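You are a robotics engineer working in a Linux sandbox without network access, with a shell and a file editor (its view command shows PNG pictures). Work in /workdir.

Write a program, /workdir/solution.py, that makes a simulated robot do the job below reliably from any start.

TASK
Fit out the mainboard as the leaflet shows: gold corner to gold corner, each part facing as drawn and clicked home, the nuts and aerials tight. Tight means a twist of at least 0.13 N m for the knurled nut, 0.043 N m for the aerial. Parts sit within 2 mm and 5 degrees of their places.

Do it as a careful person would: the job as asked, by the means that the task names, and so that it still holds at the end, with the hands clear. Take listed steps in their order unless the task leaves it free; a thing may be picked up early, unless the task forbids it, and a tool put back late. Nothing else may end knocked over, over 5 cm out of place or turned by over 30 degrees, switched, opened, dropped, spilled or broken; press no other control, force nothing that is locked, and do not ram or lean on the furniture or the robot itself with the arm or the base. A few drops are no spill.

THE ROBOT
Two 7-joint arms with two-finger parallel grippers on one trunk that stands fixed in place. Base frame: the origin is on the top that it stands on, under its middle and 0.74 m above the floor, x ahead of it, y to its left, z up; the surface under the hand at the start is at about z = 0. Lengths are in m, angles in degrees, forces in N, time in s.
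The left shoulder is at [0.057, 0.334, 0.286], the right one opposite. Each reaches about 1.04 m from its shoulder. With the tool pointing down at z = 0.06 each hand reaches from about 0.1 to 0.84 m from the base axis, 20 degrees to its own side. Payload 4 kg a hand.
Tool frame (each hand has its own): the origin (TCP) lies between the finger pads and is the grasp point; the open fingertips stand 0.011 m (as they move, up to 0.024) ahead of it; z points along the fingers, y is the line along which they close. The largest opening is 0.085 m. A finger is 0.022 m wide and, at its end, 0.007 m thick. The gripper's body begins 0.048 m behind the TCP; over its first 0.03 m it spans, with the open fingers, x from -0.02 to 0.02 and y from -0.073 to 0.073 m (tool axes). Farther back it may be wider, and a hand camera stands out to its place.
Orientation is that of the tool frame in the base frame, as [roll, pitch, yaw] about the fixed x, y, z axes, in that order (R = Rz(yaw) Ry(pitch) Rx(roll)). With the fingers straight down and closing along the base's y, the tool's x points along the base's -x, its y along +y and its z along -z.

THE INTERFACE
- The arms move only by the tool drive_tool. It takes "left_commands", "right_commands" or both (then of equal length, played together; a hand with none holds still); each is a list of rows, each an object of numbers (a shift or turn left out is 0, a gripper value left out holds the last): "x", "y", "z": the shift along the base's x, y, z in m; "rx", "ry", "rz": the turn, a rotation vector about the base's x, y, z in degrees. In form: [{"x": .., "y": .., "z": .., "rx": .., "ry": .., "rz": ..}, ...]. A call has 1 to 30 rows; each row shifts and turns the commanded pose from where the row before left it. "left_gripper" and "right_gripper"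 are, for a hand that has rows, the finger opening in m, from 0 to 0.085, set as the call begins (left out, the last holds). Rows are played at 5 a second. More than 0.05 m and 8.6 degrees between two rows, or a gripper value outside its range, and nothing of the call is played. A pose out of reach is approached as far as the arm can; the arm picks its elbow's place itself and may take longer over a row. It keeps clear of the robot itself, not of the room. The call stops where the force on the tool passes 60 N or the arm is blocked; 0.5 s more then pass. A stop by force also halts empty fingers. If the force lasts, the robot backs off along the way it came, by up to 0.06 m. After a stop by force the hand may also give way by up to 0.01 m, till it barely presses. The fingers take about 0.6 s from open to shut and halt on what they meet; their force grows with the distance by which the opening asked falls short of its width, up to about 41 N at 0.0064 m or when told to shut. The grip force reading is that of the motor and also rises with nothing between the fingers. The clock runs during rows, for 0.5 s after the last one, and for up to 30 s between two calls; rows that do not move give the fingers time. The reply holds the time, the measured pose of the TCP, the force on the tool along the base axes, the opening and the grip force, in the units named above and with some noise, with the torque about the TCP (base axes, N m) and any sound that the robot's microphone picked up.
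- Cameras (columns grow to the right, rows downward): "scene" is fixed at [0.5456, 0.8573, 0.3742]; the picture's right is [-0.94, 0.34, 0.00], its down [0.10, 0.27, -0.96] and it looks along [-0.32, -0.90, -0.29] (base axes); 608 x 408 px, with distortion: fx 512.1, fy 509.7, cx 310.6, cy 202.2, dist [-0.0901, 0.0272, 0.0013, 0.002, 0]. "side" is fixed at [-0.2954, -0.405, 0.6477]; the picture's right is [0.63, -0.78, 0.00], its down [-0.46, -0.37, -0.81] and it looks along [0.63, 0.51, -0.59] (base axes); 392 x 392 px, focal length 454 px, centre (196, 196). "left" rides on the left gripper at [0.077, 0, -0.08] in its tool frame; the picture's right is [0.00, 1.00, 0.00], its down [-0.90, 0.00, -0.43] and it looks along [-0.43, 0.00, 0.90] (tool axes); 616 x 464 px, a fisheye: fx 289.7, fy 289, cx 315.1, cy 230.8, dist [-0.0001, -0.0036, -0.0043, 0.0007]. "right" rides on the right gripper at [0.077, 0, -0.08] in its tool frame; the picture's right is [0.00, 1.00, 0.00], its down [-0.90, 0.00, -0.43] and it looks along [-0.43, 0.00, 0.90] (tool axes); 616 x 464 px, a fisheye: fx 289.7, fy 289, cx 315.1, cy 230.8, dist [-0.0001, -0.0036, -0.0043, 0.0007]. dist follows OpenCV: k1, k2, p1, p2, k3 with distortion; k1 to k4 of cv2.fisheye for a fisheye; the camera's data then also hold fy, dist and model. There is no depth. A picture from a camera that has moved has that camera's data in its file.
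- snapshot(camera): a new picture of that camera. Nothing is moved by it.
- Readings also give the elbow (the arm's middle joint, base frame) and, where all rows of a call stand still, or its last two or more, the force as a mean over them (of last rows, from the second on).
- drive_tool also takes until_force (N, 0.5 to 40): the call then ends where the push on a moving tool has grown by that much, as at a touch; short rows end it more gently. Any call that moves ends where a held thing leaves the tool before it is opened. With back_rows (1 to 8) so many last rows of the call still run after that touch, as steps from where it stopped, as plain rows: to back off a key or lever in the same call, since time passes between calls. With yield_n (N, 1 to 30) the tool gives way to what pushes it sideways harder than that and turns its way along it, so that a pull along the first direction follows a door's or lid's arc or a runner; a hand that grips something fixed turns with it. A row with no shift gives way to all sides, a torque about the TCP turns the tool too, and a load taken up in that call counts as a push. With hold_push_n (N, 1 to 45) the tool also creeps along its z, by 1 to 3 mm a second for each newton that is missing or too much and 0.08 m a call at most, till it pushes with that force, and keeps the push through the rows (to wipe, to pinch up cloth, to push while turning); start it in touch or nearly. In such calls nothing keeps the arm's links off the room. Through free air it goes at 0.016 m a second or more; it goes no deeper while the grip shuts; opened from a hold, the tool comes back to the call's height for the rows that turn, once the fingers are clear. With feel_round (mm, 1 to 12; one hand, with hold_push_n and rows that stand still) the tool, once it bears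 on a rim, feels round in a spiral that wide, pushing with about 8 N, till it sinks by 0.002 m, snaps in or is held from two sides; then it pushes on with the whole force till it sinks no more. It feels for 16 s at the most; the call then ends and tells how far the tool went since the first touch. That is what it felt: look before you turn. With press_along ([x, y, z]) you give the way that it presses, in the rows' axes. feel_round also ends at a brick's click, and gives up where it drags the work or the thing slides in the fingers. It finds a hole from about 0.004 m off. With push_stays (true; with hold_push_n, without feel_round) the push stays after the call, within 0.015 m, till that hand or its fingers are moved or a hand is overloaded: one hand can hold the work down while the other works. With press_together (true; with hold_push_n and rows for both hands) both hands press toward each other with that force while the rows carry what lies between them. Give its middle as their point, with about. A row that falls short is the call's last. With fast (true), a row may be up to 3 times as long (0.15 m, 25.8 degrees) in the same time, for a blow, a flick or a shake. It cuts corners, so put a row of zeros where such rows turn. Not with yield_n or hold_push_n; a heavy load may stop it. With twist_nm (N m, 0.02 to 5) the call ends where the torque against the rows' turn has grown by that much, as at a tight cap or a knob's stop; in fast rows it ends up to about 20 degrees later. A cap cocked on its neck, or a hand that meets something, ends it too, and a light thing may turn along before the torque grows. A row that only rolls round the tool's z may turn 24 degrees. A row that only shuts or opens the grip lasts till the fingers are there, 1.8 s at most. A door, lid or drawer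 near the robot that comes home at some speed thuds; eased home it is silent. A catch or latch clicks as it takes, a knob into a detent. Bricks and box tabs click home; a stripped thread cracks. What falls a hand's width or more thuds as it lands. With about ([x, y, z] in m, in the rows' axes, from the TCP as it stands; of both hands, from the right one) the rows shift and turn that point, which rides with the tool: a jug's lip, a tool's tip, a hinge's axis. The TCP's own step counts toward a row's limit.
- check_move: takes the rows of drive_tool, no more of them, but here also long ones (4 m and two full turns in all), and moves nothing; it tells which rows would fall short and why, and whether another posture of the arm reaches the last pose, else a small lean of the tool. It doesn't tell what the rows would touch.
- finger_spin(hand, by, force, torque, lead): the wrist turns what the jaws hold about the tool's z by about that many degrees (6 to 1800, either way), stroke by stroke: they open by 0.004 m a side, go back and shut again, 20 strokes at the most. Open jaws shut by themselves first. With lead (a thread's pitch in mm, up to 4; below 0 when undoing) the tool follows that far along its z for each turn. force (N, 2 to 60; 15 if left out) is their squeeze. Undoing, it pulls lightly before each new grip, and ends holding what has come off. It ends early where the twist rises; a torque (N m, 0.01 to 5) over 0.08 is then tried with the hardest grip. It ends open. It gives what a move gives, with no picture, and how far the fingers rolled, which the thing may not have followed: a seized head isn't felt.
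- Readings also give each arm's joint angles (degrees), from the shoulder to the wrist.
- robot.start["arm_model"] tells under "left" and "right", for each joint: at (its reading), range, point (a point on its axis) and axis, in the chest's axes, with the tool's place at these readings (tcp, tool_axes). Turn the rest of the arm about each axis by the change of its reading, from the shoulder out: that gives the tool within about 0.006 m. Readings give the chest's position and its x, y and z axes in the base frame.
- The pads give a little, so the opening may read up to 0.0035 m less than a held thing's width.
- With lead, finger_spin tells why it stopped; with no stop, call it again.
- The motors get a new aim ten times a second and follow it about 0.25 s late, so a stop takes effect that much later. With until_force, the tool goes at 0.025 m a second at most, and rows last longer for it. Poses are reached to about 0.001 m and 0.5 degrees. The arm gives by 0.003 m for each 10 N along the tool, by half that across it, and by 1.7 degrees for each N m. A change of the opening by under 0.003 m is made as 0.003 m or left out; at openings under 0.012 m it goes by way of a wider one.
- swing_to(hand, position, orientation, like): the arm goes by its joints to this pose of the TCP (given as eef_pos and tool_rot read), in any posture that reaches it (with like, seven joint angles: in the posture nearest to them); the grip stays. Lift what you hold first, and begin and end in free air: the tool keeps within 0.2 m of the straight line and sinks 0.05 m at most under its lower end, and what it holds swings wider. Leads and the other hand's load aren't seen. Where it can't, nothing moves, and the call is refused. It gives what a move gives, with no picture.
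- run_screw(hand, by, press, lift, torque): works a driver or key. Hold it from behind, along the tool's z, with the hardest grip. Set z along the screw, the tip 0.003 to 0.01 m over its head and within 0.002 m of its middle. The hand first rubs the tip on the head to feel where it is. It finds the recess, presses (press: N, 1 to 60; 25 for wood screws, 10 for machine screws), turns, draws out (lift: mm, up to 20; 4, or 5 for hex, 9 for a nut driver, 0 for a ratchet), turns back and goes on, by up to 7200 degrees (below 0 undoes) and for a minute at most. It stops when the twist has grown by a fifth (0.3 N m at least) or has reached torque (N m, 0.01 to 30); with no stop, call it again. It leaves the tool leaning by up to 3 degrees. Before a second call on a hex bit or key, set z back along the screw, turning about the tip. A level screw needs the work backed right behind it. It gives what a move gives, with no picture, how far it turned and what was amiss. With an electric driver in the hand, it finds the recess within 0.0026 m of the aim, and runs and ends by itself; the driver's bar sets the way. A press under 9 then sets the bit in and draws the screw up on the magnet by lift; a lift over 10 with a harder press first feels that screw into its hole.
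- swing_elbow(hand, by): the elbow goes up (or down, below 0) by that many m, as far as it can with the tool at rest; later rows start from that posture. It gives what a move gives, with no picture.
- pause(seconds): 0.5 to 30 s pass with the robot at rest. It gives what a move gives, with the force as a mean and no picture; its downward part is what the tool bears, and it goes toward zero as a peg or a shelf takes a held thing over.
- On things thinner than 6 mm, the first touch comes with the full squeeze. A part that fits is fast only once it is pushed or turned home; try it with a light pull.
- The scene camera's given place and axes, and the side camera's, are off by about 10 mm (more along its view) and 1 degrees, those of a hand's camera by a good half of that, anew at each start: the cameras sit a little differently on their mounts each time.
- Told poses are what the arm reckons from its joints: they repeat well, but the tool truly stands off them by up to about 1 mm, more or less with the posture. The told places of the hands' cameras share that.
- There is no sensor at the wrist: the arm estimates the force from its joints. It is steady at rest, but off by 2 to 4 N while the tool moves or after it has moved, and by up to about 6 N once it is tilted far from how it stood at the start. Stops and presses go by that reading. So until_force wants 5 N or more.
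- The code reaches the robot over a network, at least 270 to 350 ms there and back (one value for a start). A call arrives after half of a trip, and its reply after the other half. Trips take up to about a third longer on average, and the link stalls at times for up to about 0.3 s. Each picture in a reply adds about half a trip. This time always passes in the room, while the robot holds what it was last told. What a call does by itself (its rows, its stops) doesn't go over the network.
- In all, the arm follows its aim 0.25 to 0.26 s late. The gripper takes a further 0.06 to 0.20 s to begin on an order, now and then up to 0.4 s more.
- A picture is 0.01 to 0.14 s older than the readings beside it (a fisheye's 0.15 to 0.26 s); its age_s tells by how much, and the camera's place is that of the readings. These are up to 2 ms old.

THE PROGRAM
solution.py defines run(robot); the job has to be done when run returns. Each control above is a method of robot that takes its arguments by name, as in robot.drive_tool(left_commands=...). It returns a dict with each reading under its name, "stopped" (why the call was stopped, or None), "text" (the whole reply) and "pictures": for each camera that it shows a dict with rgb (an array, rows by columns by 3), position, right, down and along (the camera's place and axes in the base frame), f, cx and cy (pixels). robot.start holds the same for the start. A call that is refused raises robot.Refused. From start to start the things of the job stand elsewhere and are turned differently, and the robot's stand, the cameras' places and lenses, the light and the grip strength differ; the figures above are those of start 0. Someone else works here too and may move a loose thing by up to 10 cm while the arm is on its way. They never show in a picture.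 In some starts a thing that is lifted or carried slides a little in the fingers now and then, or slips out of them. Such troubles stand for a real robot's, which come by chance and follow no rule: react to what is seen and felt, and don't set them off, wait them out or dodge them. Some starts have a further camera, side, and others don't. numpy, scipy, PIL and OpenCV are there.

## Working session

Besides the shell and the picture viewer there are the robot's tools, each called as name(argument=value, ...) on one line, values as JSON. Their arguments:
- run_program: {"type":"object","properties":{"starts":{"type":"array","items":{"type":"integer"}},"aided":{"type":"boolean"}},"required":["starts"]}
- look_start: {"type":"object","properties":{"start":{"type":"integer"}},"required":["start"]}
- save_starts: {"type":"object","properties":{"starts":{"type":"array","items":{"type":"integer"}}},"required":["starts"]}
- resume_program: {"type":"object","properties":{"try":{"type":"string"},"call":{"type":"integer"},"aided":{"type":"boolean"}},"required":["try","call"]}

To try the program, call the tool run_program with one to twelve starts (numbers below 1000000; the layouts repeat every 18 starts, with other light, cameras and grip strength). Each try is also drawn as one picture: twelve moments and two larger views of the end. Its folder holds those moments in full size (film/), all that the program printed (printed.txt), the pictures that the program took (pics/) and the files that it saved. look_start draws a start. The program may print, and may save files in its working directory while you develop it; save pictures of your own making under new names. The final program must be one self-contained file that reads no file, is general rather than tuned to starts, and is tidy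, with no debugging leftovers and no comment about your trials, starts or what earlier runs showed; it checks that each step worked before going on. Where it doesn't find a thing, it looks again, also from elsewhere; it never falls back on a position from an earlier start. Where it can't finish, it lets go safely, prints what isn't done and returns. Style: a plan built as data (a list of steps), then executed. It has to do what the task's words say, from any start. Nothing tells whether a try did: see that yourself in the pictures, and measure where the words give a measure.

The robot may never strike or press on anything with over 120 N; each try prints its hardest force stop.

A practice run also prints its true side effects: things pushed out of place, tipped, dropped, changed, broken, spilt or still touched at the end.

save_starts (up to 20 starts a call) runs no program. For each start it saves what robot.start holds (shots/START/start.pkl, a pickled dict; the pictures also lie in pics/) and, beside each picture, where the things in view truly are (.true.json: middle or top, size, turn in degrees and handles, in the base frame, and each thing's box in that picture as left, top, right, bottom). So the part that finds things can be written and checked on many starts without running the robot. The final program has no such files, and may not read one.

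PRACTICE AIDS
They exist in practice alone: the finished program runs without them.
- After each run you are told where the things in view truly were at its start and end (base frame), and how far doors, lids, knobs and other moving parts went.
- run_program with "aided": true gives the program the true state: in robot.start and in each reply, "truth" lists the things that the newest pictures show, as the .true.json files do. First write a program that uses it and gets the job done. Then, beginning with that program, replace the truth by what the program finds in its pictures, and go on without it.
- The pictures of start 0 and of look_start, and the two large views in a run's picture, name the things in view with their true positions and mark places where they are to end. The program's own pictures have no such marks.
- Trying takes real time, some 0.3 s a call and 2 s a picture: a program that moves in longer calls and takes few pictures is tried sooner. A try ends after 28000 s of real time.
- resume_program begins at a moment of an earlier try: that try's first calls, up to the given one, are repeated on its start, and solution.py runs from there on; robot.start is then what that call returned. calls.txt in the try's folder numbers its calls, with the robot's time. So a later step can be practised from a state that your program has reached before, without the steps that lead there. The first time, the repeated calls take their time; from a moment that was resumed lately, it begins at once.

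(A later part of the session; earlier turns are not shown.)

```bash
cd /workdir; cat src/80_plan.py; cat tools/mk.sh tools/dev.py tools/rep.sh
```

```text
# ---------------------------------------------------------------- choosing hands and grips

Pick = namedtuple("Pick", "cost part way aim then")
Meeting = namedtuple("Meeting", "cost pose taker")
PACE = {"step": 0.015, "angle": 7.0}
HANDOVER_COST, SLIDE_COST, DETOUR_COST = 5.0, 5.0, 12.0
TO_TAKE, TO_LET_GO = (16 * MM, 10 * MM, 6 * MM), (10 * MM, 6 * MM)


class Way(namedtuple("Way", "cost hand place grip opening")):
    """A hand with a grip on a part at a place, and how wide it can open there."""

    @property
    def pose(self):
        return self.place @ self.grip.pose


def by_cost(options):
    return sorted((option for option in options if option.cost < np.inf), key=lambda option: option.cost)


def site_grips(part):
    """Grips from above on a part as it lies, as deep as what it lies on allows; each with the part's pose."""
    floor = apply(part.pose, part.kind.shape.corners)[:, 2].min()
    for site, place in itertools.product(part.kind.sites, part.kind.alike(part.pose)[:(len(part.kind.turns) + 1) // 2]):
        closing, down = np.eye(3)[site.axis], -place[2, :3]
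        slant = abs(closing @ down)
        if slant > 0.87 or (site.axis == 2 and not np.allclose(place, part.pose)):
            continue
        height = (apply(place, site.point * MM)[2] - floor) / MM - 2.2 - (site.width / 2 + 7) * slant
        steepest = unit(down - closing * (closing @ down))
        for lean, sign in itertools.product(np.radians([0, -15, 15, -30, 30, -45, 45, -60, 60]), (1, -1)):
            approach = np.cos(lean) * steepest + np.sin(lean) * np.cross(closing, steepest)
            deepest = min(9.0, (height - 11 * abs(np.cross(closing, approach) @ down)) / (approach @ down))
            if deepest < -3.5 or approach[2] < -0.6:
                continue
            for depth in (deepest, 1.5) if deepest > 4 else (deepest,):
                cost = 3 * abs(lean) + 2 * slant + min(0.0, depth) ** 2 / 2 + float(depth < deepest)
                yield place, grip_at(site.point + depth * approach, sign * closing, approach, site.width, cost)


def presses(part):
    """Poses of the tool with the shut fingers standing on a part, at a few places along its longest level axis."""
    shape, pose = part.body
    axis = (shape.size * (1 - 2 * np.abs(pose[2, :3]))).argmax()
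    along, points = unit(pose[:3, axis] * [1, 1, 0]), apply(pose, shape.cloud)
    for offset, spin in itertools.product((0, -0.25, 0.25), range(0, 360, 45)):
        spot = middle_of(part.body) + offset * shape.size[axis] * along
        spot[2] = points[np.linalg.norm((points - spot)[:, :2], axis=1) < 10 * MM, 2].max(initial=0)
        grip = grip_at(spot / MM, turn("z", spin)[:3, :3] @ along, (0, 0, -1), 0, 6 * abs(offset))
        yield pose, Grip(inv(pose) @ grip.pose, grip.width, grip.cost)


def meeting_turns(giver, taker, side):
    """Turns of a part that point two tool axes (in its frame) each away from its own arm, and neither upward."""
    across = -side * unit(giver - taker)
    other = unit(np.cross(across, np.eye(3)[np.abs(across).argmin()]))
    frame = pose_of(np.zeros(3), np.array([np.cross(across, other), across, other]))
    turns = np.array([turn("z", yaw) @ turn("y", roll) @ frame for yaw in (0, -25, 25) for roll in range(0, 360, 20)])
    return turns[np.maximum(turns[:, 2, :3] @ giver, turns[:, 2, :3] @ taker) < 0.1]


def low_path(relief, cloud, start, end, winding, bend, delay):
    """Poses at a gentle pace from start to end with the cloud just clear of the relief.

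    The path bows sideways by bend, and turns only after delay; both are fractions of the way."""
    way, step = (end - start)[:3, 3], PACE["step"] / np.hypot(1, 3 * bend)
    via = shift(*delay * way) @ start
    poses = np.array([start, *line(start, via, step=step), *line(via, end, winding, step, PACE["angle"])])
    order, done = np.arange(len(poses)), (poses - start)[:, :3, 3] @ way / (way @ way + 1e-9)
    poses[:, :3, 3] += np.outer(np.sin(np.pi * done), bend * np.cross(way, [0, 0, 1]))
    slopes = PACE["step"] * np.maximum(np.abs(order - order[:, None]) - 1, 0)
    poses[:, 2, 3] = (skimming(relief, poses, cloud)[:, 2, 3] - slopes).max(1)
    return [*line(start, poses[0], **PACE), *poses[1:], *line(poses[-1], end, **PACE)]


class Planner:
    """Rates the ways to take, pass and fit a part by the arms' ease and the room that the grippers have."""

    def __init__(self, bench):
        self.bench, self.chains = bench, bench.rig.chains
        self.failed = []

    def shun(self, way):
        """Make a way less welcome from now on, and others that put the fingers in the same places."""
        self.failed.append(way.pose)

    def failures_at(self, pose):
        alike = [other for other in self.failed
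                 if np.linalg.norm((pose - other)[:3] @ [0, 0, 0.02, 1]) < 8 * MM and abs(pose[:3, 1] @ other[:3, 1]) > 0.9]
        return sum(1.5 if apart(pose, other)[1] < 10 else 0.7 for other in alike)

    def ways(self, hand, options, bodies, spares):
        """The options (a part's pose and a grip) that a hand can carry out from above, best first."""
        options = [(place, grip) for place, grip in options if (place @ grip.pose)[2, 2] < -0.45]
        if not options:
            return []
        ways, strains = [], self.chains[hand].postures([place @ grip.pose for place, grip in options])[1]
        for (place, grip), strain in zip(options, strains):
            strain += self.failures_at(place @ grip.pose)
            for opening in {min(grip.width + spare, 0.085) for spare in spares if strain < np.inf}:
                crowding = self.bench.crowding(gripper(place @ grip.pose, opening), bodies)
                ways.append(Way(grip.cost + strain + crowding + 50 * (spares[0] + grip.width - opening), hand, place, grip, opening))
        best = {}
        for way in by_cost(ways):
            best.setdefault((way.grip, way.place.tobytes()), way)
        return list(best.values())

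    def seatings(self, hand, part, seat, grips):
        places = part.kind.alike(self.bench.board @ seat)
        return self.ways(hand, itertools.product(places, grips), self.bench.around(part), TO_LET_GO)

    def fitting_grips(self, hand, part, seat):
        """The grips with which a hand can fit a part, each with its best seating."""
        return {way.grip: way for way in reversed(self.seatings(hand, part, seat, part.kind.grips))}

    def open_spots(self, radius, near):
        """A few places apart from each other with bare table around them, where both hands get at a thing."""
        spots, room = self.bench.free_spots(radius)
        if not len(spots):
            raise Trouble("there is no room on the table")
        overhead = [shift(*spot, 0.04) @ turn("z", 180) @ DOWN for spot in spots]
        costs = sum(np.minimum(chain.postures(overhead)[1], 6) for chain in self.chains.values())
        costs += 3 * np.linalg.norm(spots - near[:2], axis=1) - 40 * np.minimum(room, 0.09)
        chosen = []
        for spot in spots[np.argsort(costs)]:
            if len(chosen) < 3 and all(np.linalg.norm(spot - other) > 0.08 for other in chosen):
                chosen.append(spot)
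        return chosen

    def set_downs(self, hand, part, grip, near):
        """The ways to put a held part in an empty holder of its kind or else on the bare table."""
        shape, bodies = part.kind.shape, self.bench.around(part)
        places = [place for other in self.bench.parts if other.kind is part.kind and other.holder and other.pose is None
                  for place in part.kind.alike(other.holder.pose)]
        ways = self.ways(hand, [(place, grip) for place in places], bodies, TO_LET_GO)
        if ways:
            return ways
        rest = min((pose for rest in part.kind.tumbled(0, (0, 0)) for pose in part.kind.alike(rest.pose)),
                   key=lambda pose: (pose @ grip.pose)[2, 2] + 10 * apply(pose, shape.middle)[2])
        rest = shift(*-apply(rest, shape.middle)[:2]) @ rest
        places = [shift(*spot) @ turn("z", yaw) @ rest for spot in self.open_spots(shape.radius + 0.02, near) for yaw in range(0, 360, 45)]
        return self.ways(hand, [(place, grip) for place in places], bodies, TO_LET_GO)

    def meetings(self, hand, part, grip, fitting, spots):
        """Where this hand can hold a part, low over a spot, for the other to take it with one of the fitting grips."""
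        pairs = []
        for (taking, seating), spin in itertools.product(fitting.items(), part.kind.turns):
            giving = turn("z", spin) @ grip.pose
            if giving[:3, 2] @ taking.pose[:3, 2] < 0.4:
                gap = min(clearance(gripper(taking.pose, min(taking.width + spare, 0.085)), gripper(giving, grip.width + spare))
                          for spare in (0, TO_LET_GO[0]))
                lenses = np.linalg.norm(((giving - taking.pose) @ NOMINAL_MOUNT)[:3, 3])
                pairs.append(Meeting(seating.cost + (tightness(gap) if gap > MM else np.inf) - 2 * lenses, giving, taking))
        meetings, relief = [], self.bench.relief(part)
        for cost, giving, taking in by_cost(pairs)[:4]:
            turns = meeting_turns(giving[:3, 2], taking.pose[:3, 2], self.chains[hand].side)
            if not len(turns):
                continue
            opening = min(taking.width + 12 * MM, 0.085)
            tools = [(arm, tool @ shift(z=-back)) for arm, tool in ((hand, giving), (OTHER[hand], taking.pose)) for back in (0, 0.12)]
            cloud = np.concatenate([part.kind.shape.sparse, *(apply(tool, gripper(tool, opening).shape.sparse) for _, tool in tools)])
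            places = skimming(relief, np.concatenate([shift(*spot) @ turns for spot in spots]), cloud)
            strains = sum(self.chains[arm].postures(places @ tool)[1] + 3 * np.clip((places @ tool)[:, 2, 2] + 0.4, 0, None)
                          for arm, tool in tools) / 2
            meetings += [Meeting(cost + strain + 15 * place[2, 3] + 3 * self.failures_at(place @ taking.pose), place @ giving,
                                 Way(cost, OTHER[hand], place, taking, opening)) for place, strain in zip(places, strains) if strain < np.inf]
        return by_cost(meetings)

    def low_paths(self, part, grip, start, end, winding):
        """Paths on which a hand carries a part with little room to fall, the lowest first."""
        hand = gripper(start, grip.width)
        relief = self.bench.relief(part, hand)
        cloud = np.r_[hand.shape.sparse, apply(inv(grip.pose), part.kind.shape.sparse)]
        paths = [low_path(relief, cloud, start, end, winding, bend, delay)
                 for bend in (0, 0.15, -0.15, 0.3, -0.3, 0.5, -0.5) for delay in (0, 0.3)]
        return sorted(paths, key=lambda path: sum(pose[2, 3] ** 2 for pose in path))

    def freer_places(self, part):
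        """Poses to which a part can be slid past the things around it to have more room, the best first; then any."""
        ground, points = Ground(self.bench.around(part) + self.bench.racks), apply(part.pose, part.kind.shape.sparse)
        lengths, options = np.arange(0, 0.125, 0.005), []
        for heading in range(0, 360, 10):
            steps = np.outer(lengths, turn("z", heading)[:3, 0])
            swept = points + steps[:, None]
            depth = (np.maximum(ground.under(swept, ground.lowest), self.bench.heights[cell_of(swept)]) - swept[..., 2]).max(1)
            room = np.minimum(ground.under(swept, ground.room), 0.025)
            gain = room.mean(1) + room.min(1) - room[0].mean() - room[0].min() - 0.1 * lengths
            gain[np.maximum.accumulate(depth) > np.clip(depth[0], 0, 3 * MM) + 2 * MM] = 0
            options.append((gain.max(), shift(*steps[gain.argmax()]) @ part.pose))
        freer = [place for gain, place in sorted(options, key=lambda option: -option[0]) if gain > MM]
        return freer[:8] + [shift(*0.03 * turn("z", heading)[:3, 0]) @ part.pose for heading in CHANCE.uniform(0, 360, 6)]

    def slides(self, part, seat):
        """The best way to slide a part clear, if there is one; it costs what taking it will cost after that."""
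        if part.holder and part.pose[2, 2] > 0.9 and apart(part.pose, part.holder.pose)[0] < 0.012:
            return []
        bodies, options = self.bench.around(part), list(presses(part))
        starts = by_cost(way for hand in HANDS for way in self.ways(hand, options, bodies, (0,)))
        for place, start in itertools.product(self.freer_places(part), starts[:4]):
            between = [(pose, start.grip) for pose in line(part.pose, place, step=0.025)]
            ways = self.ways(start.hand, between, bodies, (0,))
            if len(ways) == len(between):
                pose, flat = part.pose, part.kind.levelled(place, 60)
                part.pose = raised(flat, -apply(flat, part.kind.shape.corners)[:, 2].min())
                later = min((pick.cost for pick in self.grasps(part, seat)), default=2 * DETOUR_COST)
                part.pose = pose
                return [Pick(start.cost + SLIDE_COST + later, part, start, "slide", ways[0]._replace(place=place))]
        return []

    def picks(self, part, seat):
        """The ways to go about taking a part, best first; one that is hard to get at may be slid clear first."""
        picks = self.grasps(part, seat)
        if picks and picks[0].way.cost < SLIDE_COST:
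            return picks
        return by_cost(picks + self.slides(part, seat))

    def grasps(self, part, seat):
        """The ways to pick a part up: to fit it with that grip, to pass it on, or first to move it to a better place."""
        fitting = {hand: self.fitting_grips(hand, part, seat) for hand in HANDS}
        bodies, places = self.bench.bodies(), part.kind.alike(part.pose)
        takes = by_cost(way for hand in HANDS for way in self.ways(hand, itertools.product(places, part.kind.grips), bodies, TO_TAKE))
        picks = by_cost(Pick(way.cost + fitting[way.hand][way.grip].cost, part, way, "fit", fitting[way.hand][way.grip])
                        for way in takes if way.grip in fitting[way.hand])
        if picks and picks[0].cost < 2 * HANDOVER_COST:
            return picks
        aside = by_cost(way for hand in HANDS for way in self.ways(hand, site_grips(part), bodies, TO_TAKE))
        spots = self.open_spots(0.03, part.pose[:3, 3])[:2]
        passes = (Pick(way.cost + meeting.cost + HANDOVER_COST, part, way, "pass", None) for way in aside[:60]
                  for meeting in self.meetings(way.hand, part, way.grip, fitting[OTHER[way.hand]], spots)[:1])
        picks += itertools.islice(passes, 8)
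        if min((pick.cost for pick in picks), default=np.inf) > DETOUR_COST:
            for way in by_cost(takes + aside)[:5]:
                for down in self.set_downs(way.hand, part, way.grip, part.pose[:3, 3])[:1]:
                    picks.append(Pick(way.cost + down.cost + DETOUR_COST, part, way, "move", down))
        return by_cost(picks)
#!/bin/bash
cd /workdir; cat src/*.py tools/dev.py "$@" > solution.py; python3 -c "import ast;ast.parse(open('solution.py').read())" && wc -l solution.py; python3 -m pyflakes solution.py 2>/dev/null | head


# ================= development harness
import pickle as _pk, time as _time
np.set_printoptions(precision=2, suppress=True, linewidth=190)
_LOG = open('log.txt', 'a')
_N = [0]
def log(*a):
    print(*a, file=_LOG, flush=True)
_look = Rig.look
def _dev_look(self, hand):
    self.call("pause", seconds=0.5)
    reply = self.robot.snapshot(camera=hand); picture = reply["pictures"][hand]
    view = View(self.eyes[hand], picture, self.pose(hand)[:3, 3], self.width(hand))
    view.number = _N[0]; _N[0] += 1; view.truth = reply.get("truth")
    _pk.dump(dict(pic=picture, hand=hand, truth=reply.get('truth'), mount=self.eyes[hand].mount, rd={k: v for k, v in self.reading.items() if k not in ('pictures', 'truth')}), open(f'v{view.number:03d}.pkl', 'wb'))
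    log(f'  look {view.number} {hand}')
    return view
Rig.look = _dev_look
_call = Rig.call
def _dev_call(self, control, **a):
    r = _call(self, control, **a)
    hand = a.get('hand') or next((h for h in HANDS if h + '_commands' in a), None)
    if hand:
        t = [l[:170] for l in r["text"].split("\n") if not l.startswith(("left_", "right_", "chest", "clock", "truth")) and "joints allow" not in l]
        opts = {k: v for k, v in a.items() if 'commands' not in k and k not in ('hand', 'position', 'orientation', 'like')}
        log(f"    {r['clock']:.0f} {control[:5]} {hand[0]} n{len(a.get(hand + '_commands', ()))} {opts or ''} p{(np.array(r[hand + '_eef_pos']) * 1000).round(1)} q{np.round(r[hand + '_joint angles']).astype(int)} Fz{r[hand + '_contact_force'][2]} w{r[hand + '_gripper_width'] * 1000:.1f}", '|'.join(t).replace("the force on the tool changed by as much as was asked; the commanded pose now lies on the row's line, as far along as the tool got", "UF"))
    return r
Rig.call = _dev_call
_KN={'processor':'processor','heat sink':'heat sink','knurled nut':'knurled nut','small fan':'fan','memory module':'memory module','power module':'power module','graphics card':'graphics card','boot stick':'boot stick','solid-state drive':'drive','aerial':'aerial'}
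def _err(kind, pose, view):
    m = apply(pose, kind.shape.middle)
    ts = [t for t in getattr(view, 'truth', None) or () if _KN.get(t['name']) == kind.name]
    if not ts: return f'at {(m*1000).round(1)}'
    t = min(ts, key=lambda t: np.linalg.norm(m - t['centre']))
    return f"at {(m*1000).round(0)} err {((m - t['centre'])*1000).round(1)} yaw {(yaw_of(pose) - t['yaw'] + 180) % 360 - 180:.0f} tilt {np.degrees(np.arccos(np.clip(pose[2,2],-1,1))):.0f}/{t['tilt']}"
def trace(what, *a):
    if what == 'find':
        kind, guess, sightings, views = a
        s = sightings[0] if sightings else None
        log(f"FIND {kind.name} v{[v.number for v in views]} guess {guess.rank:.2f}" if guess else f"FIND {kind.name} v{[v.number for v in views]}", f"close {s.rank:.2f} o{s.fit.outline:.2f} c{s.fit.colour:.2f} {_err(kind, s.fit.pose, views[-1])}" if s else 'none')
    elif what == 'fit':
        tag, kind, fit, view = a
        log(f"FIT {tag} {kind.name} v{view.number} s{fit.score:.2f} o{fit.outline:.2f} c{fit.colour:.2f} {_err(kind, fit.pose, view)}")
    else:
        log(what.upper(), *a)
_again = Bench.find_again
def _dev_again(self, part, seat):
    _pk.dump(dict(board=self.board, heights=self.heights, lost=self.parts.index(part), seat=seat, overview=[v.number for v in self.overview], first=_N[0],
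                  parts=[(p.kind.name, p.pose, p.seat, p.holder and p.holder.pose, p.lost_near, p.was and p.was.pose) for p in self.parts]), open(f'lost{_N[0]:03d}.pkl', 'wb'))
    t = _time.process_time()
    found = _again(self, part, seat)
    log("FOUND" if found else "NOTFOUND", part.kind.name, f"{_time.process_time() - t:.0f}s", _err(part.kind, part.pose, self.recent[0]) if found else "")
    return found
Bench.find_again = _dev_again
#!/bin/bash
# short story of the runs given
for d in "$@"; do echo "== $d"; grep '^STEP\|^DROP\|^FOUND\|^NOTFOUND\|^TROUBLE\|^FAILED\|^PICK' $d/log.txt | grep -v 'forced drop' | awk '{if($1=="PICK"){l=$0; n++; next} if(l!=""){k=split(l,a," "); printf " %s%s", a[k], (n>1?"*"n:""); l=""; n=0} if($1=="STEP"){split($0,b,"\047"); printf "\n%s:", b[2]} else if($1=="DROP") printf " DROP"; else if($1=="FOUND"){sub(/.* at /,""); gsub(/ +/," "); printf " <%s>", $0} else if($1=="TROUBLE"){printf " !%s", substr($0,9,34)} else printf " %s", $1} END{if(l!=""){k=split(l,a," "); printf " %s", a[k]}; print ""}' | sed 's/\. / /g; s/\.\]/]/g; s/\[ /[/g; s/ yaw [-0-9]*//g'; done
```

```bash
cd /workdir; tools/rep.sh runs/043_start103 runs/043_start110 runs/043_start118 | grep -v '^processor\|^heat\|^fan\|^knurled' | cut -c1-1500
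```

```text
== runs/043_start103

memory module: fit DROP <[328 61 30] err [-0.4 0.5 0.1] tilt 123/123> fit DROP <[314 139 34] err [-0.1 -0.2 -0.8] tilt 45/48> pass !the fingers did not get it <[328 61 27] err [-0.2 -5.6 -2.9] tilt 44/123> slide !it is no longer where it was <[313 144 34] err [-0.1 0.5 -0.5] tilt 36/38> slide <[328 68 30] err [-0.6 0.7 0.2] tilt 124/123> pass !the fingers did not get it <[328 68 30] err [-0.6 0.8 0.2] tilt 123/123> slide <[328 68 30] err [-0.9 0.7 0.4] tilt 124/123> slide <[312 145 35] err [0.2 0.1 -1.3] tilt 43/45> pass !the fingers did not get it <[328 68 30] err [-0.7 0.6 0.1] tilt 122/123> pass !the fingers did not get it <[328 71 26] err [-0.4 -4.7 -4 ] tilt 60/123> slide !it is no longer where it was <[314 153 33] err [-0.1 0.7 -1.7] tilt 37/39> slide <[332 77 30] err [-0.3 0.7 -0.3] tilt 122/123> pass !the fingers did not get it FAILED
memory module: pass !it is no longer where it was <[332 84 30] err [-0.4 0.5 -0.3] tilt 122/123> pass !the fingers did not get it <[332 85 30] err [-0.4 0.2 -0 ] tilt 122/123> slide !it is no longer where it was <[312 161 33] err [0.2 0.9 -1.7] tilt 36/38> pass !the fingers did not get it <[332 85 29] err [-0.2 -0.1 -0.6] tilt 119/123> pass !stopped in row 1 (right hand): the <[331 85 30] err [-0.8 0.5 -0.1] tilt 122/123> slide <[311 161 34] err [-0.2 0.3 -1.4] tilt 37/39> pass !the fingers did not get it <[330 87 30] err [-0.2 -0.1 -0.1] tilt 123/123> slide <[330 87 30] err [-0.3 -0.1 0.2] tilt 123/123> slide <[311 164 34] err [-0.1 0.6 -2.2] tilt 39/41> slide <[311 164 34] err [-0.2 -0.3 -1.8] tilt 50/53> pass !the fingers did not get it <[330 87 30] err [-0.5 0.1 0.2] tilt 123/123> slide <[329 87 30] err [-0.9 -0.1 0.1] tilt 122/123> pass !the fingers did not get it <[326 91 30] err [-0.1 0.4 -0.4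] tilt 123/124> pass !the fingers did not get it FAILED
power module: pass DROP <[191 102 4] err [-0.4 0.3 -1 ] tilt 90/90> pass
graphics card: fit DROP <[436 66 22] err [-0 -0.6 -0.9] tilt 102/103> slide <[432 68 21] err [0.1 0.2 -0.7] tilt 101/102> slide <[432 68 21] err [-0.1 0.1 -0.6] tilt 101/102> slide <[432 73 14] err [-0.5 -0.4 -0.7] tilt 90/88> pass !stopped in row 14 (left hand): the <[310 -140 7] err [0.1 -0.1 -0.5] tilt 90/90> pass !it is no longer where it was <[247 -163 7] err [0.6 0.4 -1.2] tilt 90/90> pass !the right hand is 4 mm and 32 degr !stopped in row 13 (right hand): th <[370 -203 7] err [0.1 0.3 -1.2] tilt 90/90> pass
drive: fit DROP <[292 223 66] err [-0.5 0.4 9.6] tilt 10/0> fit !it is no longer where it was <[294 214 57] err [0.6 -9.2 0.6] tilt 11/0> fit !the fingers did not get it <[293 214 57] err [0.2 -9.4 0.8] tilt 11/0> fit !the fingers did not get it <[283 213 60] err [-9.8 -10.3 4.3] tilt 76/0> fit !it is no longer where it was <[303 216 56] err [10.4 -7.1 0.2] tilt 172/0> pass !the fingers did not get it <[292 217 56] err [-0.7 -6.4 -0.2] tilt 7/0> fit*2
boot stick: fit DROP <[336 226 23] err [-0 -0.1 0.1] tilt 90/90> pass
aerial: fit DROP <[391 298 20] err [0.1 -0.4 -0.6] tilt 106/106> fit DROP <[322 241 25] err [0.2 0.5 -0 ] tilt 90/90> pass !it does not get tight <[245 238 25] err [0.4 0.7 -0.4] tilt 90/90> pass !it does not get tight <[339 222 25] err [0.3 -0.4 -0.4] tilt 90/90> pass !it is not to be seen in the finger fit !it does not get tight <[283 227 26] err [0.6 -0.4 0.7] tilt 90/90> pass !it does not get tight <[350 211 38] err [11.3 -11.7 13.1] tilt 85/90> pass !it is no longer where it was NOTFOUND move <[280 204 22] err [27.3 53 -16.9] tilt 82/117> pass*2 !it does not get tight FAILED
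== runs/043_start110

memory module: fit DROP <[307 49 28] err [-0 0.6 -0.6] tilt 90/90> fit DROP <[327 68 30] err [0 -0 0.2] tilt 116/117> pass !the fingers did not get it NOTFOUND slide !it is no longer where it was <[312 58 35] err [0.8 0.9 0.4] tilt 6/180> NOTFOUND fit !it is no longer where it was <[312 58 34] err [0.7 0.6 -1.4] tilt 180/180> NOTFOUND pass !the fingers did not get it <[311 56 37] err [0.3 1 1.5] tilt 7/180> NOTFOUND fit !the fingers did not get it NOTFOUND <[311 57 39] err [0 2.4 4.3] tilt 6/180> fit !the fingers did not get it <[303 56 36] err [-8.2 1.4 1.2] tilt 0/180> NOTFOUND fit !the fingers did not get it FAILED
memory module: fit !it is no longer where it was NOTFOUND fit !the fingers did not get it NOTFOUND <[312 51 33] err [0.9 -3.8 -2 ] tilt 5/180> fit !the fingers did not get it <[312 55 37] err [1.3 0.3 1.7] tilt 0/180> NOTFOUND fit !the fingers did not get it NOTFOUND NOTFOUND !it is not to be found <[312 55 35] err [0.6 0.2 -0.4] tilt 180/180> NOTFOUND pass !the fingers did not get it <[326 55 37] err [1 -7.5 1.7] tilt 0/180> NOTFOUND fit !the fingers did not get it <[311 56 34] err [0.3 0.1 -1 ] tilt 180/180> <[327 57 39] err [2 -4.6 4.4] tilt 10/180> fit !the fingers did not get it <[327 60 41] err [2.3 -4.3 5.7] tilt 11/180> fit !it is no longer where it was FAILED
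power module: pass DROP <[261 -141 5] err [0.8 0.7 -0.3] tilt 90/90> pass
graphics card: fit DROP <[407 55 40] err [0.1 -0.3 -0.8] tilt 54/55> pass
drive: fit DROP <[275 242 23] err [-0.1 0.8 -0.2] tilt 90/90> pass !stopped in row 8 (left hand): the  <[332 -143 7] err [0.5 -0.6 -1.4] tilt 84/86> pass
boot stick: fit DROP <[363 199 8] err [-0.2 -0.3 1.2] tilt 88/90> pass*3 !the fingers did not get it <[348 -198 4] err [5.4 -5.4 -0.1] tilt 85/90> pass !it does not go home fit !the fingers did not get it <[359.4 307.7 32.9]> pass !the fingers did not get it <[360 308 26] err [1.8 -0.2 -1 ] tilt 0/180> fit !it does not go home fit !it is no longer where it was <[391 304 11] err [-0.6 -0.6 0.8] tilt 90/90> pass*2 !the fingers did not get it <[209 -198 3] err [0 0.2 -0.7] tilt 90/90> pass
aerial: fit DROP <[305 162 72] err [0 0.2 0.8] tilt 0/0> fit
aerial: fit DROP <[394 202 20] err [0.4 0.6 1 ] tilt 82/81> pass
== runs/043_start118

memory module: fit DROP <[171 109 12] err [0.2 0.2 -1.1] tilt 56/58> fit DROP <[280 89 14] err [-0.4 0.1 -0 ] tilt 88/88> pass
memory module: slide !it is no longer where it was <[173 118 7] err [-0 1.4 -1.8] tilt 76/78> pass
power module: pass DROP <[369 -96 4] err [0.5 1.5 -0.6] tilt 90/90> pass
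graphics card: fit DROP <[370 -17 11] err [0 1 -0.7] tilt 80/81> pass
drive: fit DROP <[236 56 80] err [18.3 31.7 10.9] tilt 150/87> pass !it is no longer where it was <[241 62 60] err [23.4 37.9 -9.2] tilt 101/87> pass !it is no longer where it was <[227 54 91] err [9.2 30 22.4] tilt 153/87> pass !it is no longer where it was <[236 63 47] err [17.9 38.7 -21.9] tilt 87/87> pass !it is no longer where it was <[207 69 71] err [-10.6 45.1 1.7] tilt 52/87> fit*2 !it is no longer where it was <[231 67 58] err [13.1 42.7 -10.7] tilt 76/87> pass !it is no longer where it was <[257 59 47] err [38.9 35.4 -21.7] tilt 88/87> slide <[552 -5 5] err [331.1 -36.4 -61.1] tilt 91/49> pass !the right hand is 29 mm and 6 degr pass !the right hand is 28 mm and 6 degr FAILED
boot stick: fit DROP <[301 147 21] err [-0.1 -5.3 -3.8] tilt 51/125> fit !the fingers did not get it <[301 152 25] err [0.3 0.5 -0.1] tilt 125/125> pass
aerial: fit DROP <[302 149 11] err [-0.7 -0.1 -0.9] tilt 90/90> fit DROP <[364 78 8] err [0.6 0.3 -0.9] tilt 90/95> pass !it is not to be seen in the finger fit !it is no longer where it was <[593 250 5] err [0.7 0.1 -1 ] tilt 90/90> pass !it is not to be seen in the finger !the right hand is 20 mm and 3 degr fit !it is no longer where it was <[381 -249 5] err [0.1 0 -0.8] tilt 90/90> pass !it is not to be seen in the finger !the left hand is 8 mm and 1 degree FAILED
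aerial: fit !it is no longer where it was <[576 231 6] err [0.1 0.1 -0.3] tilt 90/90> pass
```

```bash
cd /workdir; cat src/50_see.py src/55_find.py
```

```text
# ---------------------------------------------------------------- pictures

NOMINAL_MOUNT = pose_of([0.077, 0.0, -0.0795], Rotation.from_euler("xyz", [-25.5, 0, 90], degrees=True).as_matrix())
TONE_SCALE = np.float32(4096)


def likeness(tints, colours):
    """How well pixels (lightness and chroma) match colours, from 0 to 1."""
    matches = []
    for band in range(2):
        a0, b0, a1, b1, width, dark, light, weight = np.moveaxis(COLOUR_TABLE[colours, band], -1, 0)
        a, b, da, db = tints[..., 1] - a0, tints[..., 2] - b0, a1 - a0, b1 - b0
        along = np.clip((a * da + b * db) / (da * da + db * db), 0, 1)
        shade = np.maximum(np.maximum(dark - tints[..., 0], tints[..., 0] - light), 0) / 0.2
        matches.append(weight * np.exp(-0.5 * (((a - along * da) ** 2 + (b - along * db) ** 2) / width ** 2 + shade ** 2)))
    return np.maximum(*matches)


def without_glare(tints):
    """Give the colours back the depth that the lamp's sheen takes from the wood around them."""
    small = cv2.resize(tints, None, fx=0.25, fy=0.25, interpolation=cv2.INTER_AREA)
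    pallor = small[..., 1:] @ NEUTRAL / (NEUTRAL @ NEUTRAL)
    wooden = np.linalg.norm(small[..., 1:] - pallor[..., None] * NEUTRAL, axis=2) < 0.04
    wooden &= (pallor < 0.62) & (small[..., 0] > -0.3)
    wooden = cv2.erode(wooden.astype(np.float32), np.ones((3, 3)))
    sheen = cv2.GaussianBlur(wooden * pallor, (0, 0), 6) / (cv2.GaussianBlur(wooden, (0, 0), 6) + 0.03)
    sheen = cv2.resize(np.clip(sheen, 0, 0.5), tints.shape[1::-1])
    return np.dstack([tints[..., 0], NEUTRAL + (tints[..., 1:] - NEUTRAL) / (1 - sheen[..., None])])


def log_channels(rgb, blur, floor):
    logs = np.log(cv2.GaussianBlur(rgb.astype(np.float32), (0, 0), blur) + floor)
    return np.dstack([logs.mean(2), logs[..., 0] - logs[..., 1], logs[..., 1] - logs[..., 2]])


class Eye:
    """A hand's camera: its lens, how it sits on the gripper, and how it shows the table's wood."""

    def __init__(self, hand, picture):
        self.hand = hand
        self.focal = np.float32([picture["f"], picture["fy"]])
        self.centre = np.float32([picture["cx"], picture["cy"]])
        self.bend = [float(k) for k in picture["dist"]]
        self.mount = NOMINAL_MOUNT
        self.casts = []

    def stretch(self, angle):
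        square = angle * angle
        return 1 + square * (self.bend[0] + square * (self.bend[1] + square * (self.bend[2] + square * self.bend[3])))

    def pixels(self, points):
        radius = np.hypot(points[..., 0], points[..., 1]) + 1e-9
        angle = np.minimum(np.arctan2(radius, points[..., 2]), 1.5)
        return points[..., :2] * (angle * self.stretch(angle) / radius)[..., None] * self.focal + self.centre

    def rays(self, pixels):
        flat = (pixels - self.centre) / self.focal
        radius = angle = np.linalg.norm(flat, axis=-1) + 1e-9
        for _ in range(4):
            angle = radius / self.stretch(angle)
        return np.concatenate([flat * (np.sin(angle) / radius)[..., None], np.cos(angle)[..., None]], -1)

    def wood_in(self, channels):
        """The wood's lightness in this picture and its chroma in this camera."""
        samples = channels[20:380:4, 70:550:4].reshape(-1, 3)
        samples = samples[samples[:, 0] > np.percentile(samples[:, 0], 30)]
        chroma = np.array([0.17, 0.31])
        for width in (0.08, 0.06, 0.04, 0.03, 0.03, 0.03):
            weights = np.exp(-0.5 * ((samples[:, 1:] - chroma) ** 2).sum(1) / width ** 2) + 1e-9
            chroma = weights @ samples[:, 1:] / weights.sum()
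        self.casts.append([*chroma, weights.mean()])
        casts = np.array(self.casts)
        return np.r_[weights @ samples[:, 0] / weights.sum(), np.average(casts[:, :2], 0, casts[:, 2] ** 2)]


class View:
    """One picture, with the pose and opening of the hand that took it."""

    def __init__(self, eye, picture, tcp, opening):
        axes = Rotation.from_matrix(np.array([picture["right"], picture["down"], picture["along"]]).T).as_matrix()
        self.eye = eye
        self.tool = pose_of(tcp, axes @ NOMINAL_MOUNT[:3, :3].T)
        self.fingers = gripper(self.tool, opening, with_camera=False)
        self.tones = np.int16(TONE_SCALE * log_channels(picture["rgb"], 0.7, 22))
        channels = log_channels(picture["rgb"], 0.8, 5)
        self.tints = np.float16(without_glare(channels - eye.wood_in(channels).astype(np.float32)))
        rows, columns = self.tints.shape[:2]
        grid = np.dstack(np.meshgrid(np.arange(columns), np.arange(rows)))
        self.lit = np.linalg.norm(grid - eye.centre, axis=2) < 1.02 * eye.focal[0]
        self.lit[:5] = self.lit[-5:] = self.lit[:, :5] = self.lit[:, -5:] = False
        coarse = grid[4::8, 4::8]
        hidden = self.fingers.shape.hides(eye.mount[:3, 3], apply(eye.mount, eye.rays(coarse.reshape(-1, 2))))
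        hidden = cv2.dilate(hidden.reshape(coarse.shape[:2]).astype(np.uint8), np.ones((3, 3), np.uint8))
        self.clear = self.lit & (cv2.resize(hidden, (columns, rows), interpolation=cv2.INTER_NEAREST) == 0)
        self.stale = np.zeros_like(self.lit)

    def compare(self, earlier, exempt):
        """Mark as stale what an earlier view from this pose showed alike, but not where the exempt bodies were."""
        grid = np.dstack(np.indices(self.lit.shape)[::-1])
        sources = np.float32(earlier.pixels(apply(self.camera, self.camera[2, 3] * self.eye.rays(grid))))
        before, now = cv2.remap(earlier.tones, sources, None, cv2.INTER_LINEAR) / TONE_SCALE, self.tones / TONE_SCALE
        now -= np.median((now - before)[self.clear], axis=0)
        near = np.ones((3, 3), np.uint8)
        less, more = np.maximum(cv2.erode(before, near) - now, 0), np.maximum(now - cv2.dilate(before, near), 0)
        change = cv2.GaussianBlur(less @ [0.12, 1, 1] + more @ [0.4, 1, 1], (0, 0), 1)
        changed = cv2.morphologyEx(np.uint8(change > 0.03), cv2.MORPH_CLOSE, np.ones((5, 5)))
        self.stale = (changed == 0) & ~self.covered_by(exempt)

    def maps(self, colours):
        """For each of the colours how well each pixel matches it (up to 255), somewhat blurred."""
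        tints = np.moveaxis(np.moveaxis(self.tints, 2, 0).astype(np.float32, "C"), 0, 2)
        return np.uint8([255 * cv2.GaussianBlur(likeness(tints, colour), (0, 0), 0.8) for colour in colours])

    @property
    def camera(self):
        return self.tool @ self.eye.mount

    def pixels(self, points):
        return self.eye.pixels(apply(inv(self.camera), points))

    def index(self, pixels):
        rows, columns = self.lit.shape
        return (np.clip(pixels[..., 1] + 0.5, 0, rows - 1).astype(int),
                np.clip(pixels[..., 0] + 0.5, 0, columns - 1).astype(int))

    def shows(self, points, bodies):
        """Which points are in the picture with neither the fingers nor one of the bodies before them."""
        eye = self.camera[:3, 3]
        seen = self.lit[self.index(self.pixels(points))]
        sight = unit(eye - points)
        ends = points + 0.6 * MM * sight
        for body in (self.fingers, *bodies):
            near = seen & (np.linalg.norm(np.cross(sight, middle_of(body) - eye), axis=1) < body.shape.radius)
            if near.any():
                back = inv(body.pose)
                seen[near] = ~body.shape.hides(apply(back, eye), apply(back, ends[near]))
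        return seen

    def covered_by(self, bodies):
        """The pixels that the bodies take up."""
        mask = np.zeros(self.lit.shape, np.uint8)
        for shape, pose in bodies:
            for block in shape.blocks:
                between = (block[:, None] + block[None]).reshape(-1, 3) / 2 if len(block) <= 8 else block
                cv2.fillConvexPoly(mask, cv2.convexHull(np.int32(np.rint(self.pixels(apply(pose, between))))), 1)
        return mask > 0

    def showing(self, bodies):
        """The pixels that the bodies take up, but for patches of another colour, where something lies on them."""
        mask = np.zeros_like(self.lit)
        for body in bodies:
            covered, odd = self.covered_by([body]), np.zeros(self.lit.shape, np.uint8)
            odd[covered] = likeness(np.float32(self.tints[covered])[:, None], np.unique(body.shape.skin.colours)).max(1) < 0.1
            mask |= covered & (cv2.morphologyEx(odd, cv2.MORPH_OPEN, np.ones((7, 7))) == 0)
        return mask


# ---------------------------------------------------------------- fitting a shape to pictures

Fit = namedtuple("Fit", "pose score outline colour spread")


def edge_candidates(view, body, others, reach):
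    """For each edge sample in sight: where it is, how it moves in the picture, and the picture's edges nearby."""
    edges, turned = body.shape.edges, body.pose[:3, :3].T
    points = apply(body.pose, edges.points)
    sight = unit(view.camera[:3, 3] - points)
    first, second = edges.first @ turned, edges.second @ turned
    facing = np.c_[(first * sight).sum(1), (second * sight).sum(1)]
    contour = facing.min(1) <= 0
    rows = np.flatnonzero((facing.max(1) > 0) & (contour | ((first * second).sum(1) < 0.5)))
    rows = rows[view.shows(points[rows], [body, *others])]
    if not len(rows):
        return None
    points, contour = points[rows], contour[rows]
    pixels = view.pixels(points)
    motion = np.stack([view.pixels(points + step) - pixels for step in np.eye(3) * 1e-5], 2) / 1e-5
    along = np.einsum("nij,nj->ni", motion, edges.tangents[rows] @ turned)
    weights = np.linalg.norm(along, axis=1) / np.linalg.norm(motion, axis=(1, 2)) * np.where(contour, 1.4, 0.6)
    along = unit(along)
    across = along[:, ::-1] * [1, -1]
    across *= np.sign(np.einsum("ni,nij,nj->n", across, motion, (first + second)[rows]) + 1e-9)[:, None]
    steps = np.arange(-reach - 2, reach + 2.1, 0.5)
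    line = (pixels[:, None] + across[:, None] * steps[:, None]).astype(np.float32)
    profiles = [cv2.remap(view.tones, line + np.float32(k * along[:, None]), None, cv2.INTER_LINEAR) / TONE_SCALE
                for k in (-1.5, 0, 1.5)]
    slope = np.linalg.norm(gaussian_filter1d(sum(profiles) / 3, 1.2, axis=1, order=1) * 2, axis=2)
    askew = np.linalg.norm(profiles[2] - profiles[0], axis=2)[:, 4:-4] / 3
    before, here, after = slope[:, 3:-5], slope[:, 4:-4], slope[:, 5:-3]
    offsets = steps[4:-4] + np.clip(0.25 * (before - after) / np.minimum(before + after - 2 * here, -1e-9), -0.3, 0.3)
    match = likeness(view.tints[view.index(line)], edges.colours[rows][:, None])
    backing = 0.3 + 0.7 * match[:, :-8] * np.where(contour[:, None], 1 - 0.4 * match[:, 8:], 1)
    strength = ((here >= before) & (here > after)) * here ** 2 / (here ** 2 + 0.035 ** 2 + 4 * askew ** 2) * backing
    return points, np.einsum("ni,nij->nj", across, motion), offsets, strength, weights


def gather_edges(views, body, others, reach):
    found = [edge_candidates(view, body, others, reach) for view in views]
    found = [group for group in found if group]
    return [np.concatenate(column) for column in zip(*found)] if found else None


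def colour_agreement(views, body, others):
    """How much of the skin in sight shows its colour; small marks count for more than their area."""
    skin, hits, areas = body.shape.skin, np.zeros(len(COLOURS)), np.zeros(len(COLOURS))
    points, normals = apply(body.pose, skin.points), skin.normals @ body.pose[:3, :3].T
    for view in views:
        facing = (normals * unit(view.camera[:3, 3] - points)).sum(1)
        rows = np.flatnonzero(facing > 0.15)
        rows = rows[::1 + len(rows) // 900]
        rows = rows[view.shows(points[rows], [body, *others])]
        match = likeness(view.tints[view.index(view.pixels(points[rows]))], skin.colours[rows])
        hits += np.bincount(skin.colours[rows], facing[rows] * match, len(COLOURS))
        areas += np.bincount(skin.colours[rows], facing[rows], len(COLOURS))
    if not areas.any():
        return 0.0
    return np.exp(np.average(np.log(0.1 + 0.9 * hits / (areas + 1e-9)), weights=np.sqrt(areas)))


def refine(body, views, slack, others=(), reaches=(5, 3), frame=None):
    """Move a body till its edges lie on the pictures' edges.

    slack is how far it may well be off: three shifts (mm) and three turns (degrees) in the axes of frame,
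    by default the base's axes at the body's middle."""
    frame = shift(*middle_of(body)) if frame is None else frame
    prior = np.diag(1 / np.r_[np.multiply(slack[:3], MM), np.radians(slack[3:])] ** 2)
    twist, pose = np.zeros(6), body.pose
    for reach in reaches:
        found = gather_edges(views, Body(body.shape, pose), others, reach)
        if found is None:
            return Fit(body.pose, 0.0, 0.0, 0.0, np.array(slack, float))
        points, gradients, offsets, strength, weights = found
        gradients = gradients @ frame[:3, :3]
        jacobian = np.c_[gradients, np.cross(apply(inv(frame), points) - twist[:3], gradients)]
        step = np.zeros(6)
        for width in np.geomspace(0.7 * reach, 0.7, 7):
            misses = offsets - (jacobian @ step)[:, None]
            votes = strength * np.exp(-0.5 * (misses / width) ** 2)
            votes *= (weights / (votes.sum(1) + 0.25))[:, None]
            information = (jacobian.T * votes.sum(1)) @ jacobian / 2 + prior
            step += np.linalg.solve(information, jacobian.T @ (votes * misses).sum(1) / 2 - prior @ (twist + step))
        twist += step
        pose = frame @ twist_pose(twist) @ inv(frame) @ body.pose
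    support = (strength * np.exp(-0.5 * (offsets - (jacobian @ step)[:, None]) ** 2 / 0.9 ** 2)).max(1)
    outline = weights @ support / (weights.sum() + 2)
    colour = colour_agreement(views, Body(body.shape, pose), others)
    spread = np.sqrt(np.diag(np.linalg.inv(information))) / np.repeat([MM, np.radians(1)], 3)
    return Fit(pose, np.sqrt(outline * colour), outline, colour, spread)


# ---------------------------------------------------------------- searching for a shape

CHANCE = np.random.default_rng(0)
SETTLED = (0, 0, 0.6, 1, 1, 0)
Sighting = namedtuple("Sighting", "rank fit rest")


class Scan:
    """A view made ready for a search: known bodies are left out; floors and what is stale count as bare table."""

    def __init__(self, view, shapes, known=(), floors=()):
        self.eye, self.camera, self.pixels, self.index = view.eye, view.camera, view.pixels, view.index
        self.open = view.clear & ~(view.showing(known) if floors else view.covered_by(known))
        self.clear = view.clear & (cv2.dilate(np.uint8(self.open), np.ones((17, 17))) > 0) if floors else self.open
        colours = sorted({WOOD, *(solid.colour for shape in shapes for solid in shape.solids)})
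        self.maps, self.layer = view.maps(colours), np.searchsorted(colours, range(len(COLOURS)))
        self.maps[:, view.stale] //= 4
        self.maps[self.layer[WOOD], view.stale | view.covered_by(floors)] = 255

    def match(self, colours, rows, columns):
        return self.maps[self.layer[colours], rows, columns] / np.float32(255)


class Ground:
    """What a thing may lie on: the tops of the known bodies. The mounts bear it too, but it may stick in them."""
    CELL, CORNER, CELLS = 2 * MM, np.array([-0.3, -0.9]), (900, 650)

    def __init__(self, bodies, mounts=()):
        window = np.ones((5, 5), np.uint8)
        self.lowest, self.highest = cv2.erode(self.tops(bodies), window), cv2.dilate(self.tops([*bodies, *mounts]), window)

    def cells(self, points):
        return np.int32(np.clip(np.rint((points[..., :2] - self.CORNER) / self.CELL), 0, np.subtract(self.CELLS[::-1], 1)))

    def tops(self, bodies):
        heights = np.zeros(self.CELLS, np.float32)
        for block in sorted((apply(pose, block) for shape, pose in bodies for block in shape.blocks), key=lambda block: block[:, 2].max()):
            cv2.fillConvexPoly(heights, cv2.convexHull(self.cells(block)), float(block[:, 2].max()))
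        return heights

    def under(self, points, table):
        columns, rows = np.moveaxis(self.cells(points), -1, 0)
        return table[rows, columns]

    @cached_property
    def room(self):
        """How far each cell is from anything that stands on the table."""
        return cv2.distanceTransform(np.uint8(self.highest < MM), cv2.DIST_L2, 5) * self.CELL

    def odds(self, shape, poses):
        """How likely poses are, for neither floating nor being sunk in something."""
        points = shape.sparse[::1 + len(shape.sparse) // 200] @ poses[:, :3, :3].transpose(0, 2, 1) + poses[:, None, :3, 3]
        depth = (self.under(points, self.lowest) - points[..., 2]).max(1)
        gap = (points[..., 2] - self.under(points, self.highest)).min(1)
        return np.interp(np.maximum(depth, gap) / MM, (1.5, 8), (1, 0.5))


def view_weights(views, points, count):
    """For each point, weights for the few views that show it largest."""
    weights = np.array([view.clear[view.index(view.pixels(points))]
                        / np.linalg.norm(points - view.camera[:3, 3], axis=1) ** 2 for view in views])
    return np.where(weights >= np.sort(weights, 0)[-min(count, len(views))], weights, 0)


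def best_views(views, point, count):
    return [view for view, weight in zip(views, view_weights(views, point[None], count)[:, 0]) if weight > 0]


def glance_at(scan, shape, poses, samples):
    local = (inv(scan.camera) @ poses).astype(np.float32)
    rotations, offsets = local[:, None, :3, :3], local[:, None, None, :3, 3]
    nearest = (np.float32(-(offsets @ rotations)[:, 0, 0] - shape.middle) @ np.float32(DIRECTIONS.T)).argmax(1)
    points, colours = (table[nearest, :, :samples] for table in shape.sketches)
    rows, columns = scan.index(scan.eye.pixels(points @ rotations.transpose(0, 1, 3, 2) + offsets))
    seen, matches = scan.open[rows, columns], scan.match(colours, rows, columns)
    matches[:, 1] = (1 - matches[:, 1]) * (0.3 + 0.7 * scan.match(WOOD, rows[:, 1], columns[:, 1]))
    return ((seen * matches).sum(2) / (0.85 * seen.sum(2) + 0.15 * samples)).prod(1)


def glance(shape, poses, scans, count=4, samples=64):
    """A quick score for many poses at once: the skin shows its colours, and at the outline the wood begins."""
    weights = view_weights(scans, poses[:, :3, :3] @ shape.middle + poses[:, :3, 3], count)
    scores = np.zeros(len(poses))
    for scan, weight in zip(scans, weights):
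        if weight.any():
            scores[weight > 0] += weight[weight > 0] * glance_at(scan, shape, poses[weight > 0], samples)
    return scores / (weights.sum(0) + 1)


def proposals(shape, rest, scans, centre, radius):
    """Likely poses for a shape that stands in a rest within a radius of a place."""
    step, middle = 1.3 * shape.halo, apply(rest, shape.middle)
    lever = np.linalg.norm(apply(rest, shape.corners)[:, :2] - middle[:2], axis=1).max()
    spots = np.mgrid[-radius:radius:step, -radius:radius:step].reshape(2, -1).T
    spots = spots[np.linalg.norm(spots, axis=1) < radius] + centre[:2]
    spots = np.c_[spots, np.full(len(spots), middle[2])]
    weights, colours = view_weights(scans, spots, 4), np.setdiff1d(shape.skin.colours, SHINY)[:, None]
    matches = (weight * scan.match(colours, *scan.index(scan.pixels(spots))).max(0) for scan, weight in zip(scans, weights))
    spots = spots[sum(matches) > 0.35 * (weights.sum(0) + 1)]
    found = [np.zeros((0, 4, 4))]
    for yaw in np.linspace(0, 360, int(4.5 * lever / step), endpoint=False) if len(spots) else ():
        poses = np.tile(turn("z", yaw) @ shift(*-middle) @ rest, (len(spots), 1, 1))
        poses[:, :3, 3] += spots
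        found.append(poses[np.argsort(-glance(shape, poses, scans, 2, 16))[:60]])
    return np.concatenate(found)


def distinct(shape, poses, rate, count):
    """The best poses with their quick scores, each well away from the better ones."""
    middles, scores, chosen = poses[:, :3, :3] @ shape.middle + poses[:, :3, 3], rate(shape, poses), []
    while len(chosen) < count and scores.max(initial=0) > 0:
        best = scores.argmax()
        chosen.append((scores[best], poses[best]))
        scores[np.linalg.norm(middles - middles[best], axis=1) < min(0.025, shape.radius)] = 0
    return chosen


def polish(body, rate, slack):
    """Climb to the best quick score by ever smaller random steps; slack as for refine."""
    shape, pose = body
    for scale in (1.0, 0.7, 0.45, 0.3, 0.2):
        steps = CHANCE.normal(size=(120, 6)) * np.r_[np.multiply(slack[:3], MM), np.radians(slack[3:])] * scale
        steps[0] = 0
        moves, middle = np.tile(np.eye(4), (len(steps), 1, 1)), apply(pose, shape.middle)
        moves[:, :3, :3], moves[:, :3, 3] = Rotation.from_rotvec(steps[:, 3:]).as_matrix(), middle + steps[:, :3]
        poses = moves @ shift(*-middle) @ pose
        pose = poses[rate(shape, poses).argmax()]
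    return pose


def look_alikes(body):
    """The poses in which a body's bounding box fills the same room, the same side up."""
    shape, pose = body
    up = np.abs(pose[2, :3]).argmax()
    first, second = np.delete(shape.size, up)
    return [pose @ shift(*shape.middle) @ turn("xyz"[up], angle) @ shift(*-shape.middle)
            for angle in range(0, 360, 90 if abs(first - second) < 0.3 * max(first, second) else 180)]


def search(rests, views, centre, radius, others=(), floors=(), ground=None):
    """Sightings of a thing near a place, best first; it may lie on the floors, and the others may hide it."""
    compared, sightings = [view for view in views if view.stale.any()], []
    scans = [Scan(view, [rest.shape for rest in rests], others, floors) for view in compared or views]

    def rate(shape, poses):
        return glance(shape, poses, scans) * (ground.odds(shape, poses) if ground and len(poses) else 1)

    guesses = [(score, pose, rest) for rest in rests
               for score, pose in distinct(rest.shape, proposals(rest.shape, rest.pose, scans, centre, radius), rate, 8)]
    for _, pose, rest in sorted(guesses, key=lambda guess: -guess[0])[:16]:
        shape, (rise, tilt) = rest.shape, rest.play
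        slack = np.array([shape.halo / MM, shape.halo / MM, rise, tilt, tilt, np.degrees(shape.halo / shape.radius)])
        chosen = best_views(views, apply(pose, shape.middle), 4)
        starts = [polish(Body(shape, alike), rate, slack) for alike in look_alikes(Body(shape, pose))]
        snap = partial(refine, views=chosen, slack=slack + SETTLED, others=[*others, *floors])
        fit = max((snap(Body(shape, start)) for start in starts), key=lambda fit: fit.score)
        if tilt > 5:
            fit = max(fit, snap(Body(shape, fit.pose), reaches=(10, 7, 5, 3)), key=lambda fit: fit.score)
        sightings.append(Sighting(np.sqrt(fit.score * rate(shape, fit.pose[None])[0]), fit, rest))
    return sorted(sightings, key=lambda sighting: -sighting.rank)


def calibrate(eye, views, board):
    """Find how a camera sits on its hand from views of the board; gives the board's fit in them."""
    marks = BOARD.edges.points[::40]
    for slack, reaches in (((12, 12, 12, 2, 2, 2), (9, 6, 4, 3)), ((2, 2, 2, 0.5, 0.5, 0.5), (3, 2))):
        sightings = []
        for view in views:
            seen = view.clear[view.index(view.pixels(apply(board, marks)))]
            if seen.mean() > 0.7:
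                start = board
                if slack[0] > 5:
                    start = polish(Body(BOARD, board), partial(glance, scans=[Scan(view, [BOARD])]), (8, 8, 5, 0, 0, 2))
                fit = refine(Body(BOARD, start), [view], slack, reaches=reaches)
                sightings.append((fit.score, view, marks[seen], view.pixels(apply(fit.pose, marks[seen]))))
        sightings = [sighting for sighting in sightings if sighting[0] > 0.75 * max(each[0] for each in sightings)]
        if len(sightings) < 3:
            raise Trouble("too few good views of the board")
        flat = shift(*board[:2, 3]) @ turn("z", yaw_of(board))

        def misses(x):
            mount, pose = NOMINAL_MOUNT @ twist_pose(x[:6]), flat @ twist_pose(x[6:])
            errors = [(eye.pixels(apply(inv(view.tool @ mount) @ pose, points)) - pixels).ravel()
                      for _, view, points, pixels in sightings]
            return np.concatenate([*errors, x[:6] / 0.005, x[8:11] / [0.0002, 0.0005, 0.0005]])

        solution = least_squares(misses, np.zeros(12), loss="soft_l1", x_scale=0.01).x
        eye.mount, board = NOMINAL_MOUNT @ twist_pose(solution[:6]), flat @ twist_pose(solution[6:])
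    return refine(Body(BOARD, board), [sighting[1] for sighting in sightings], (1, 1, 1, 0.3, 0.3, 0.3), reaches=(2,))
```

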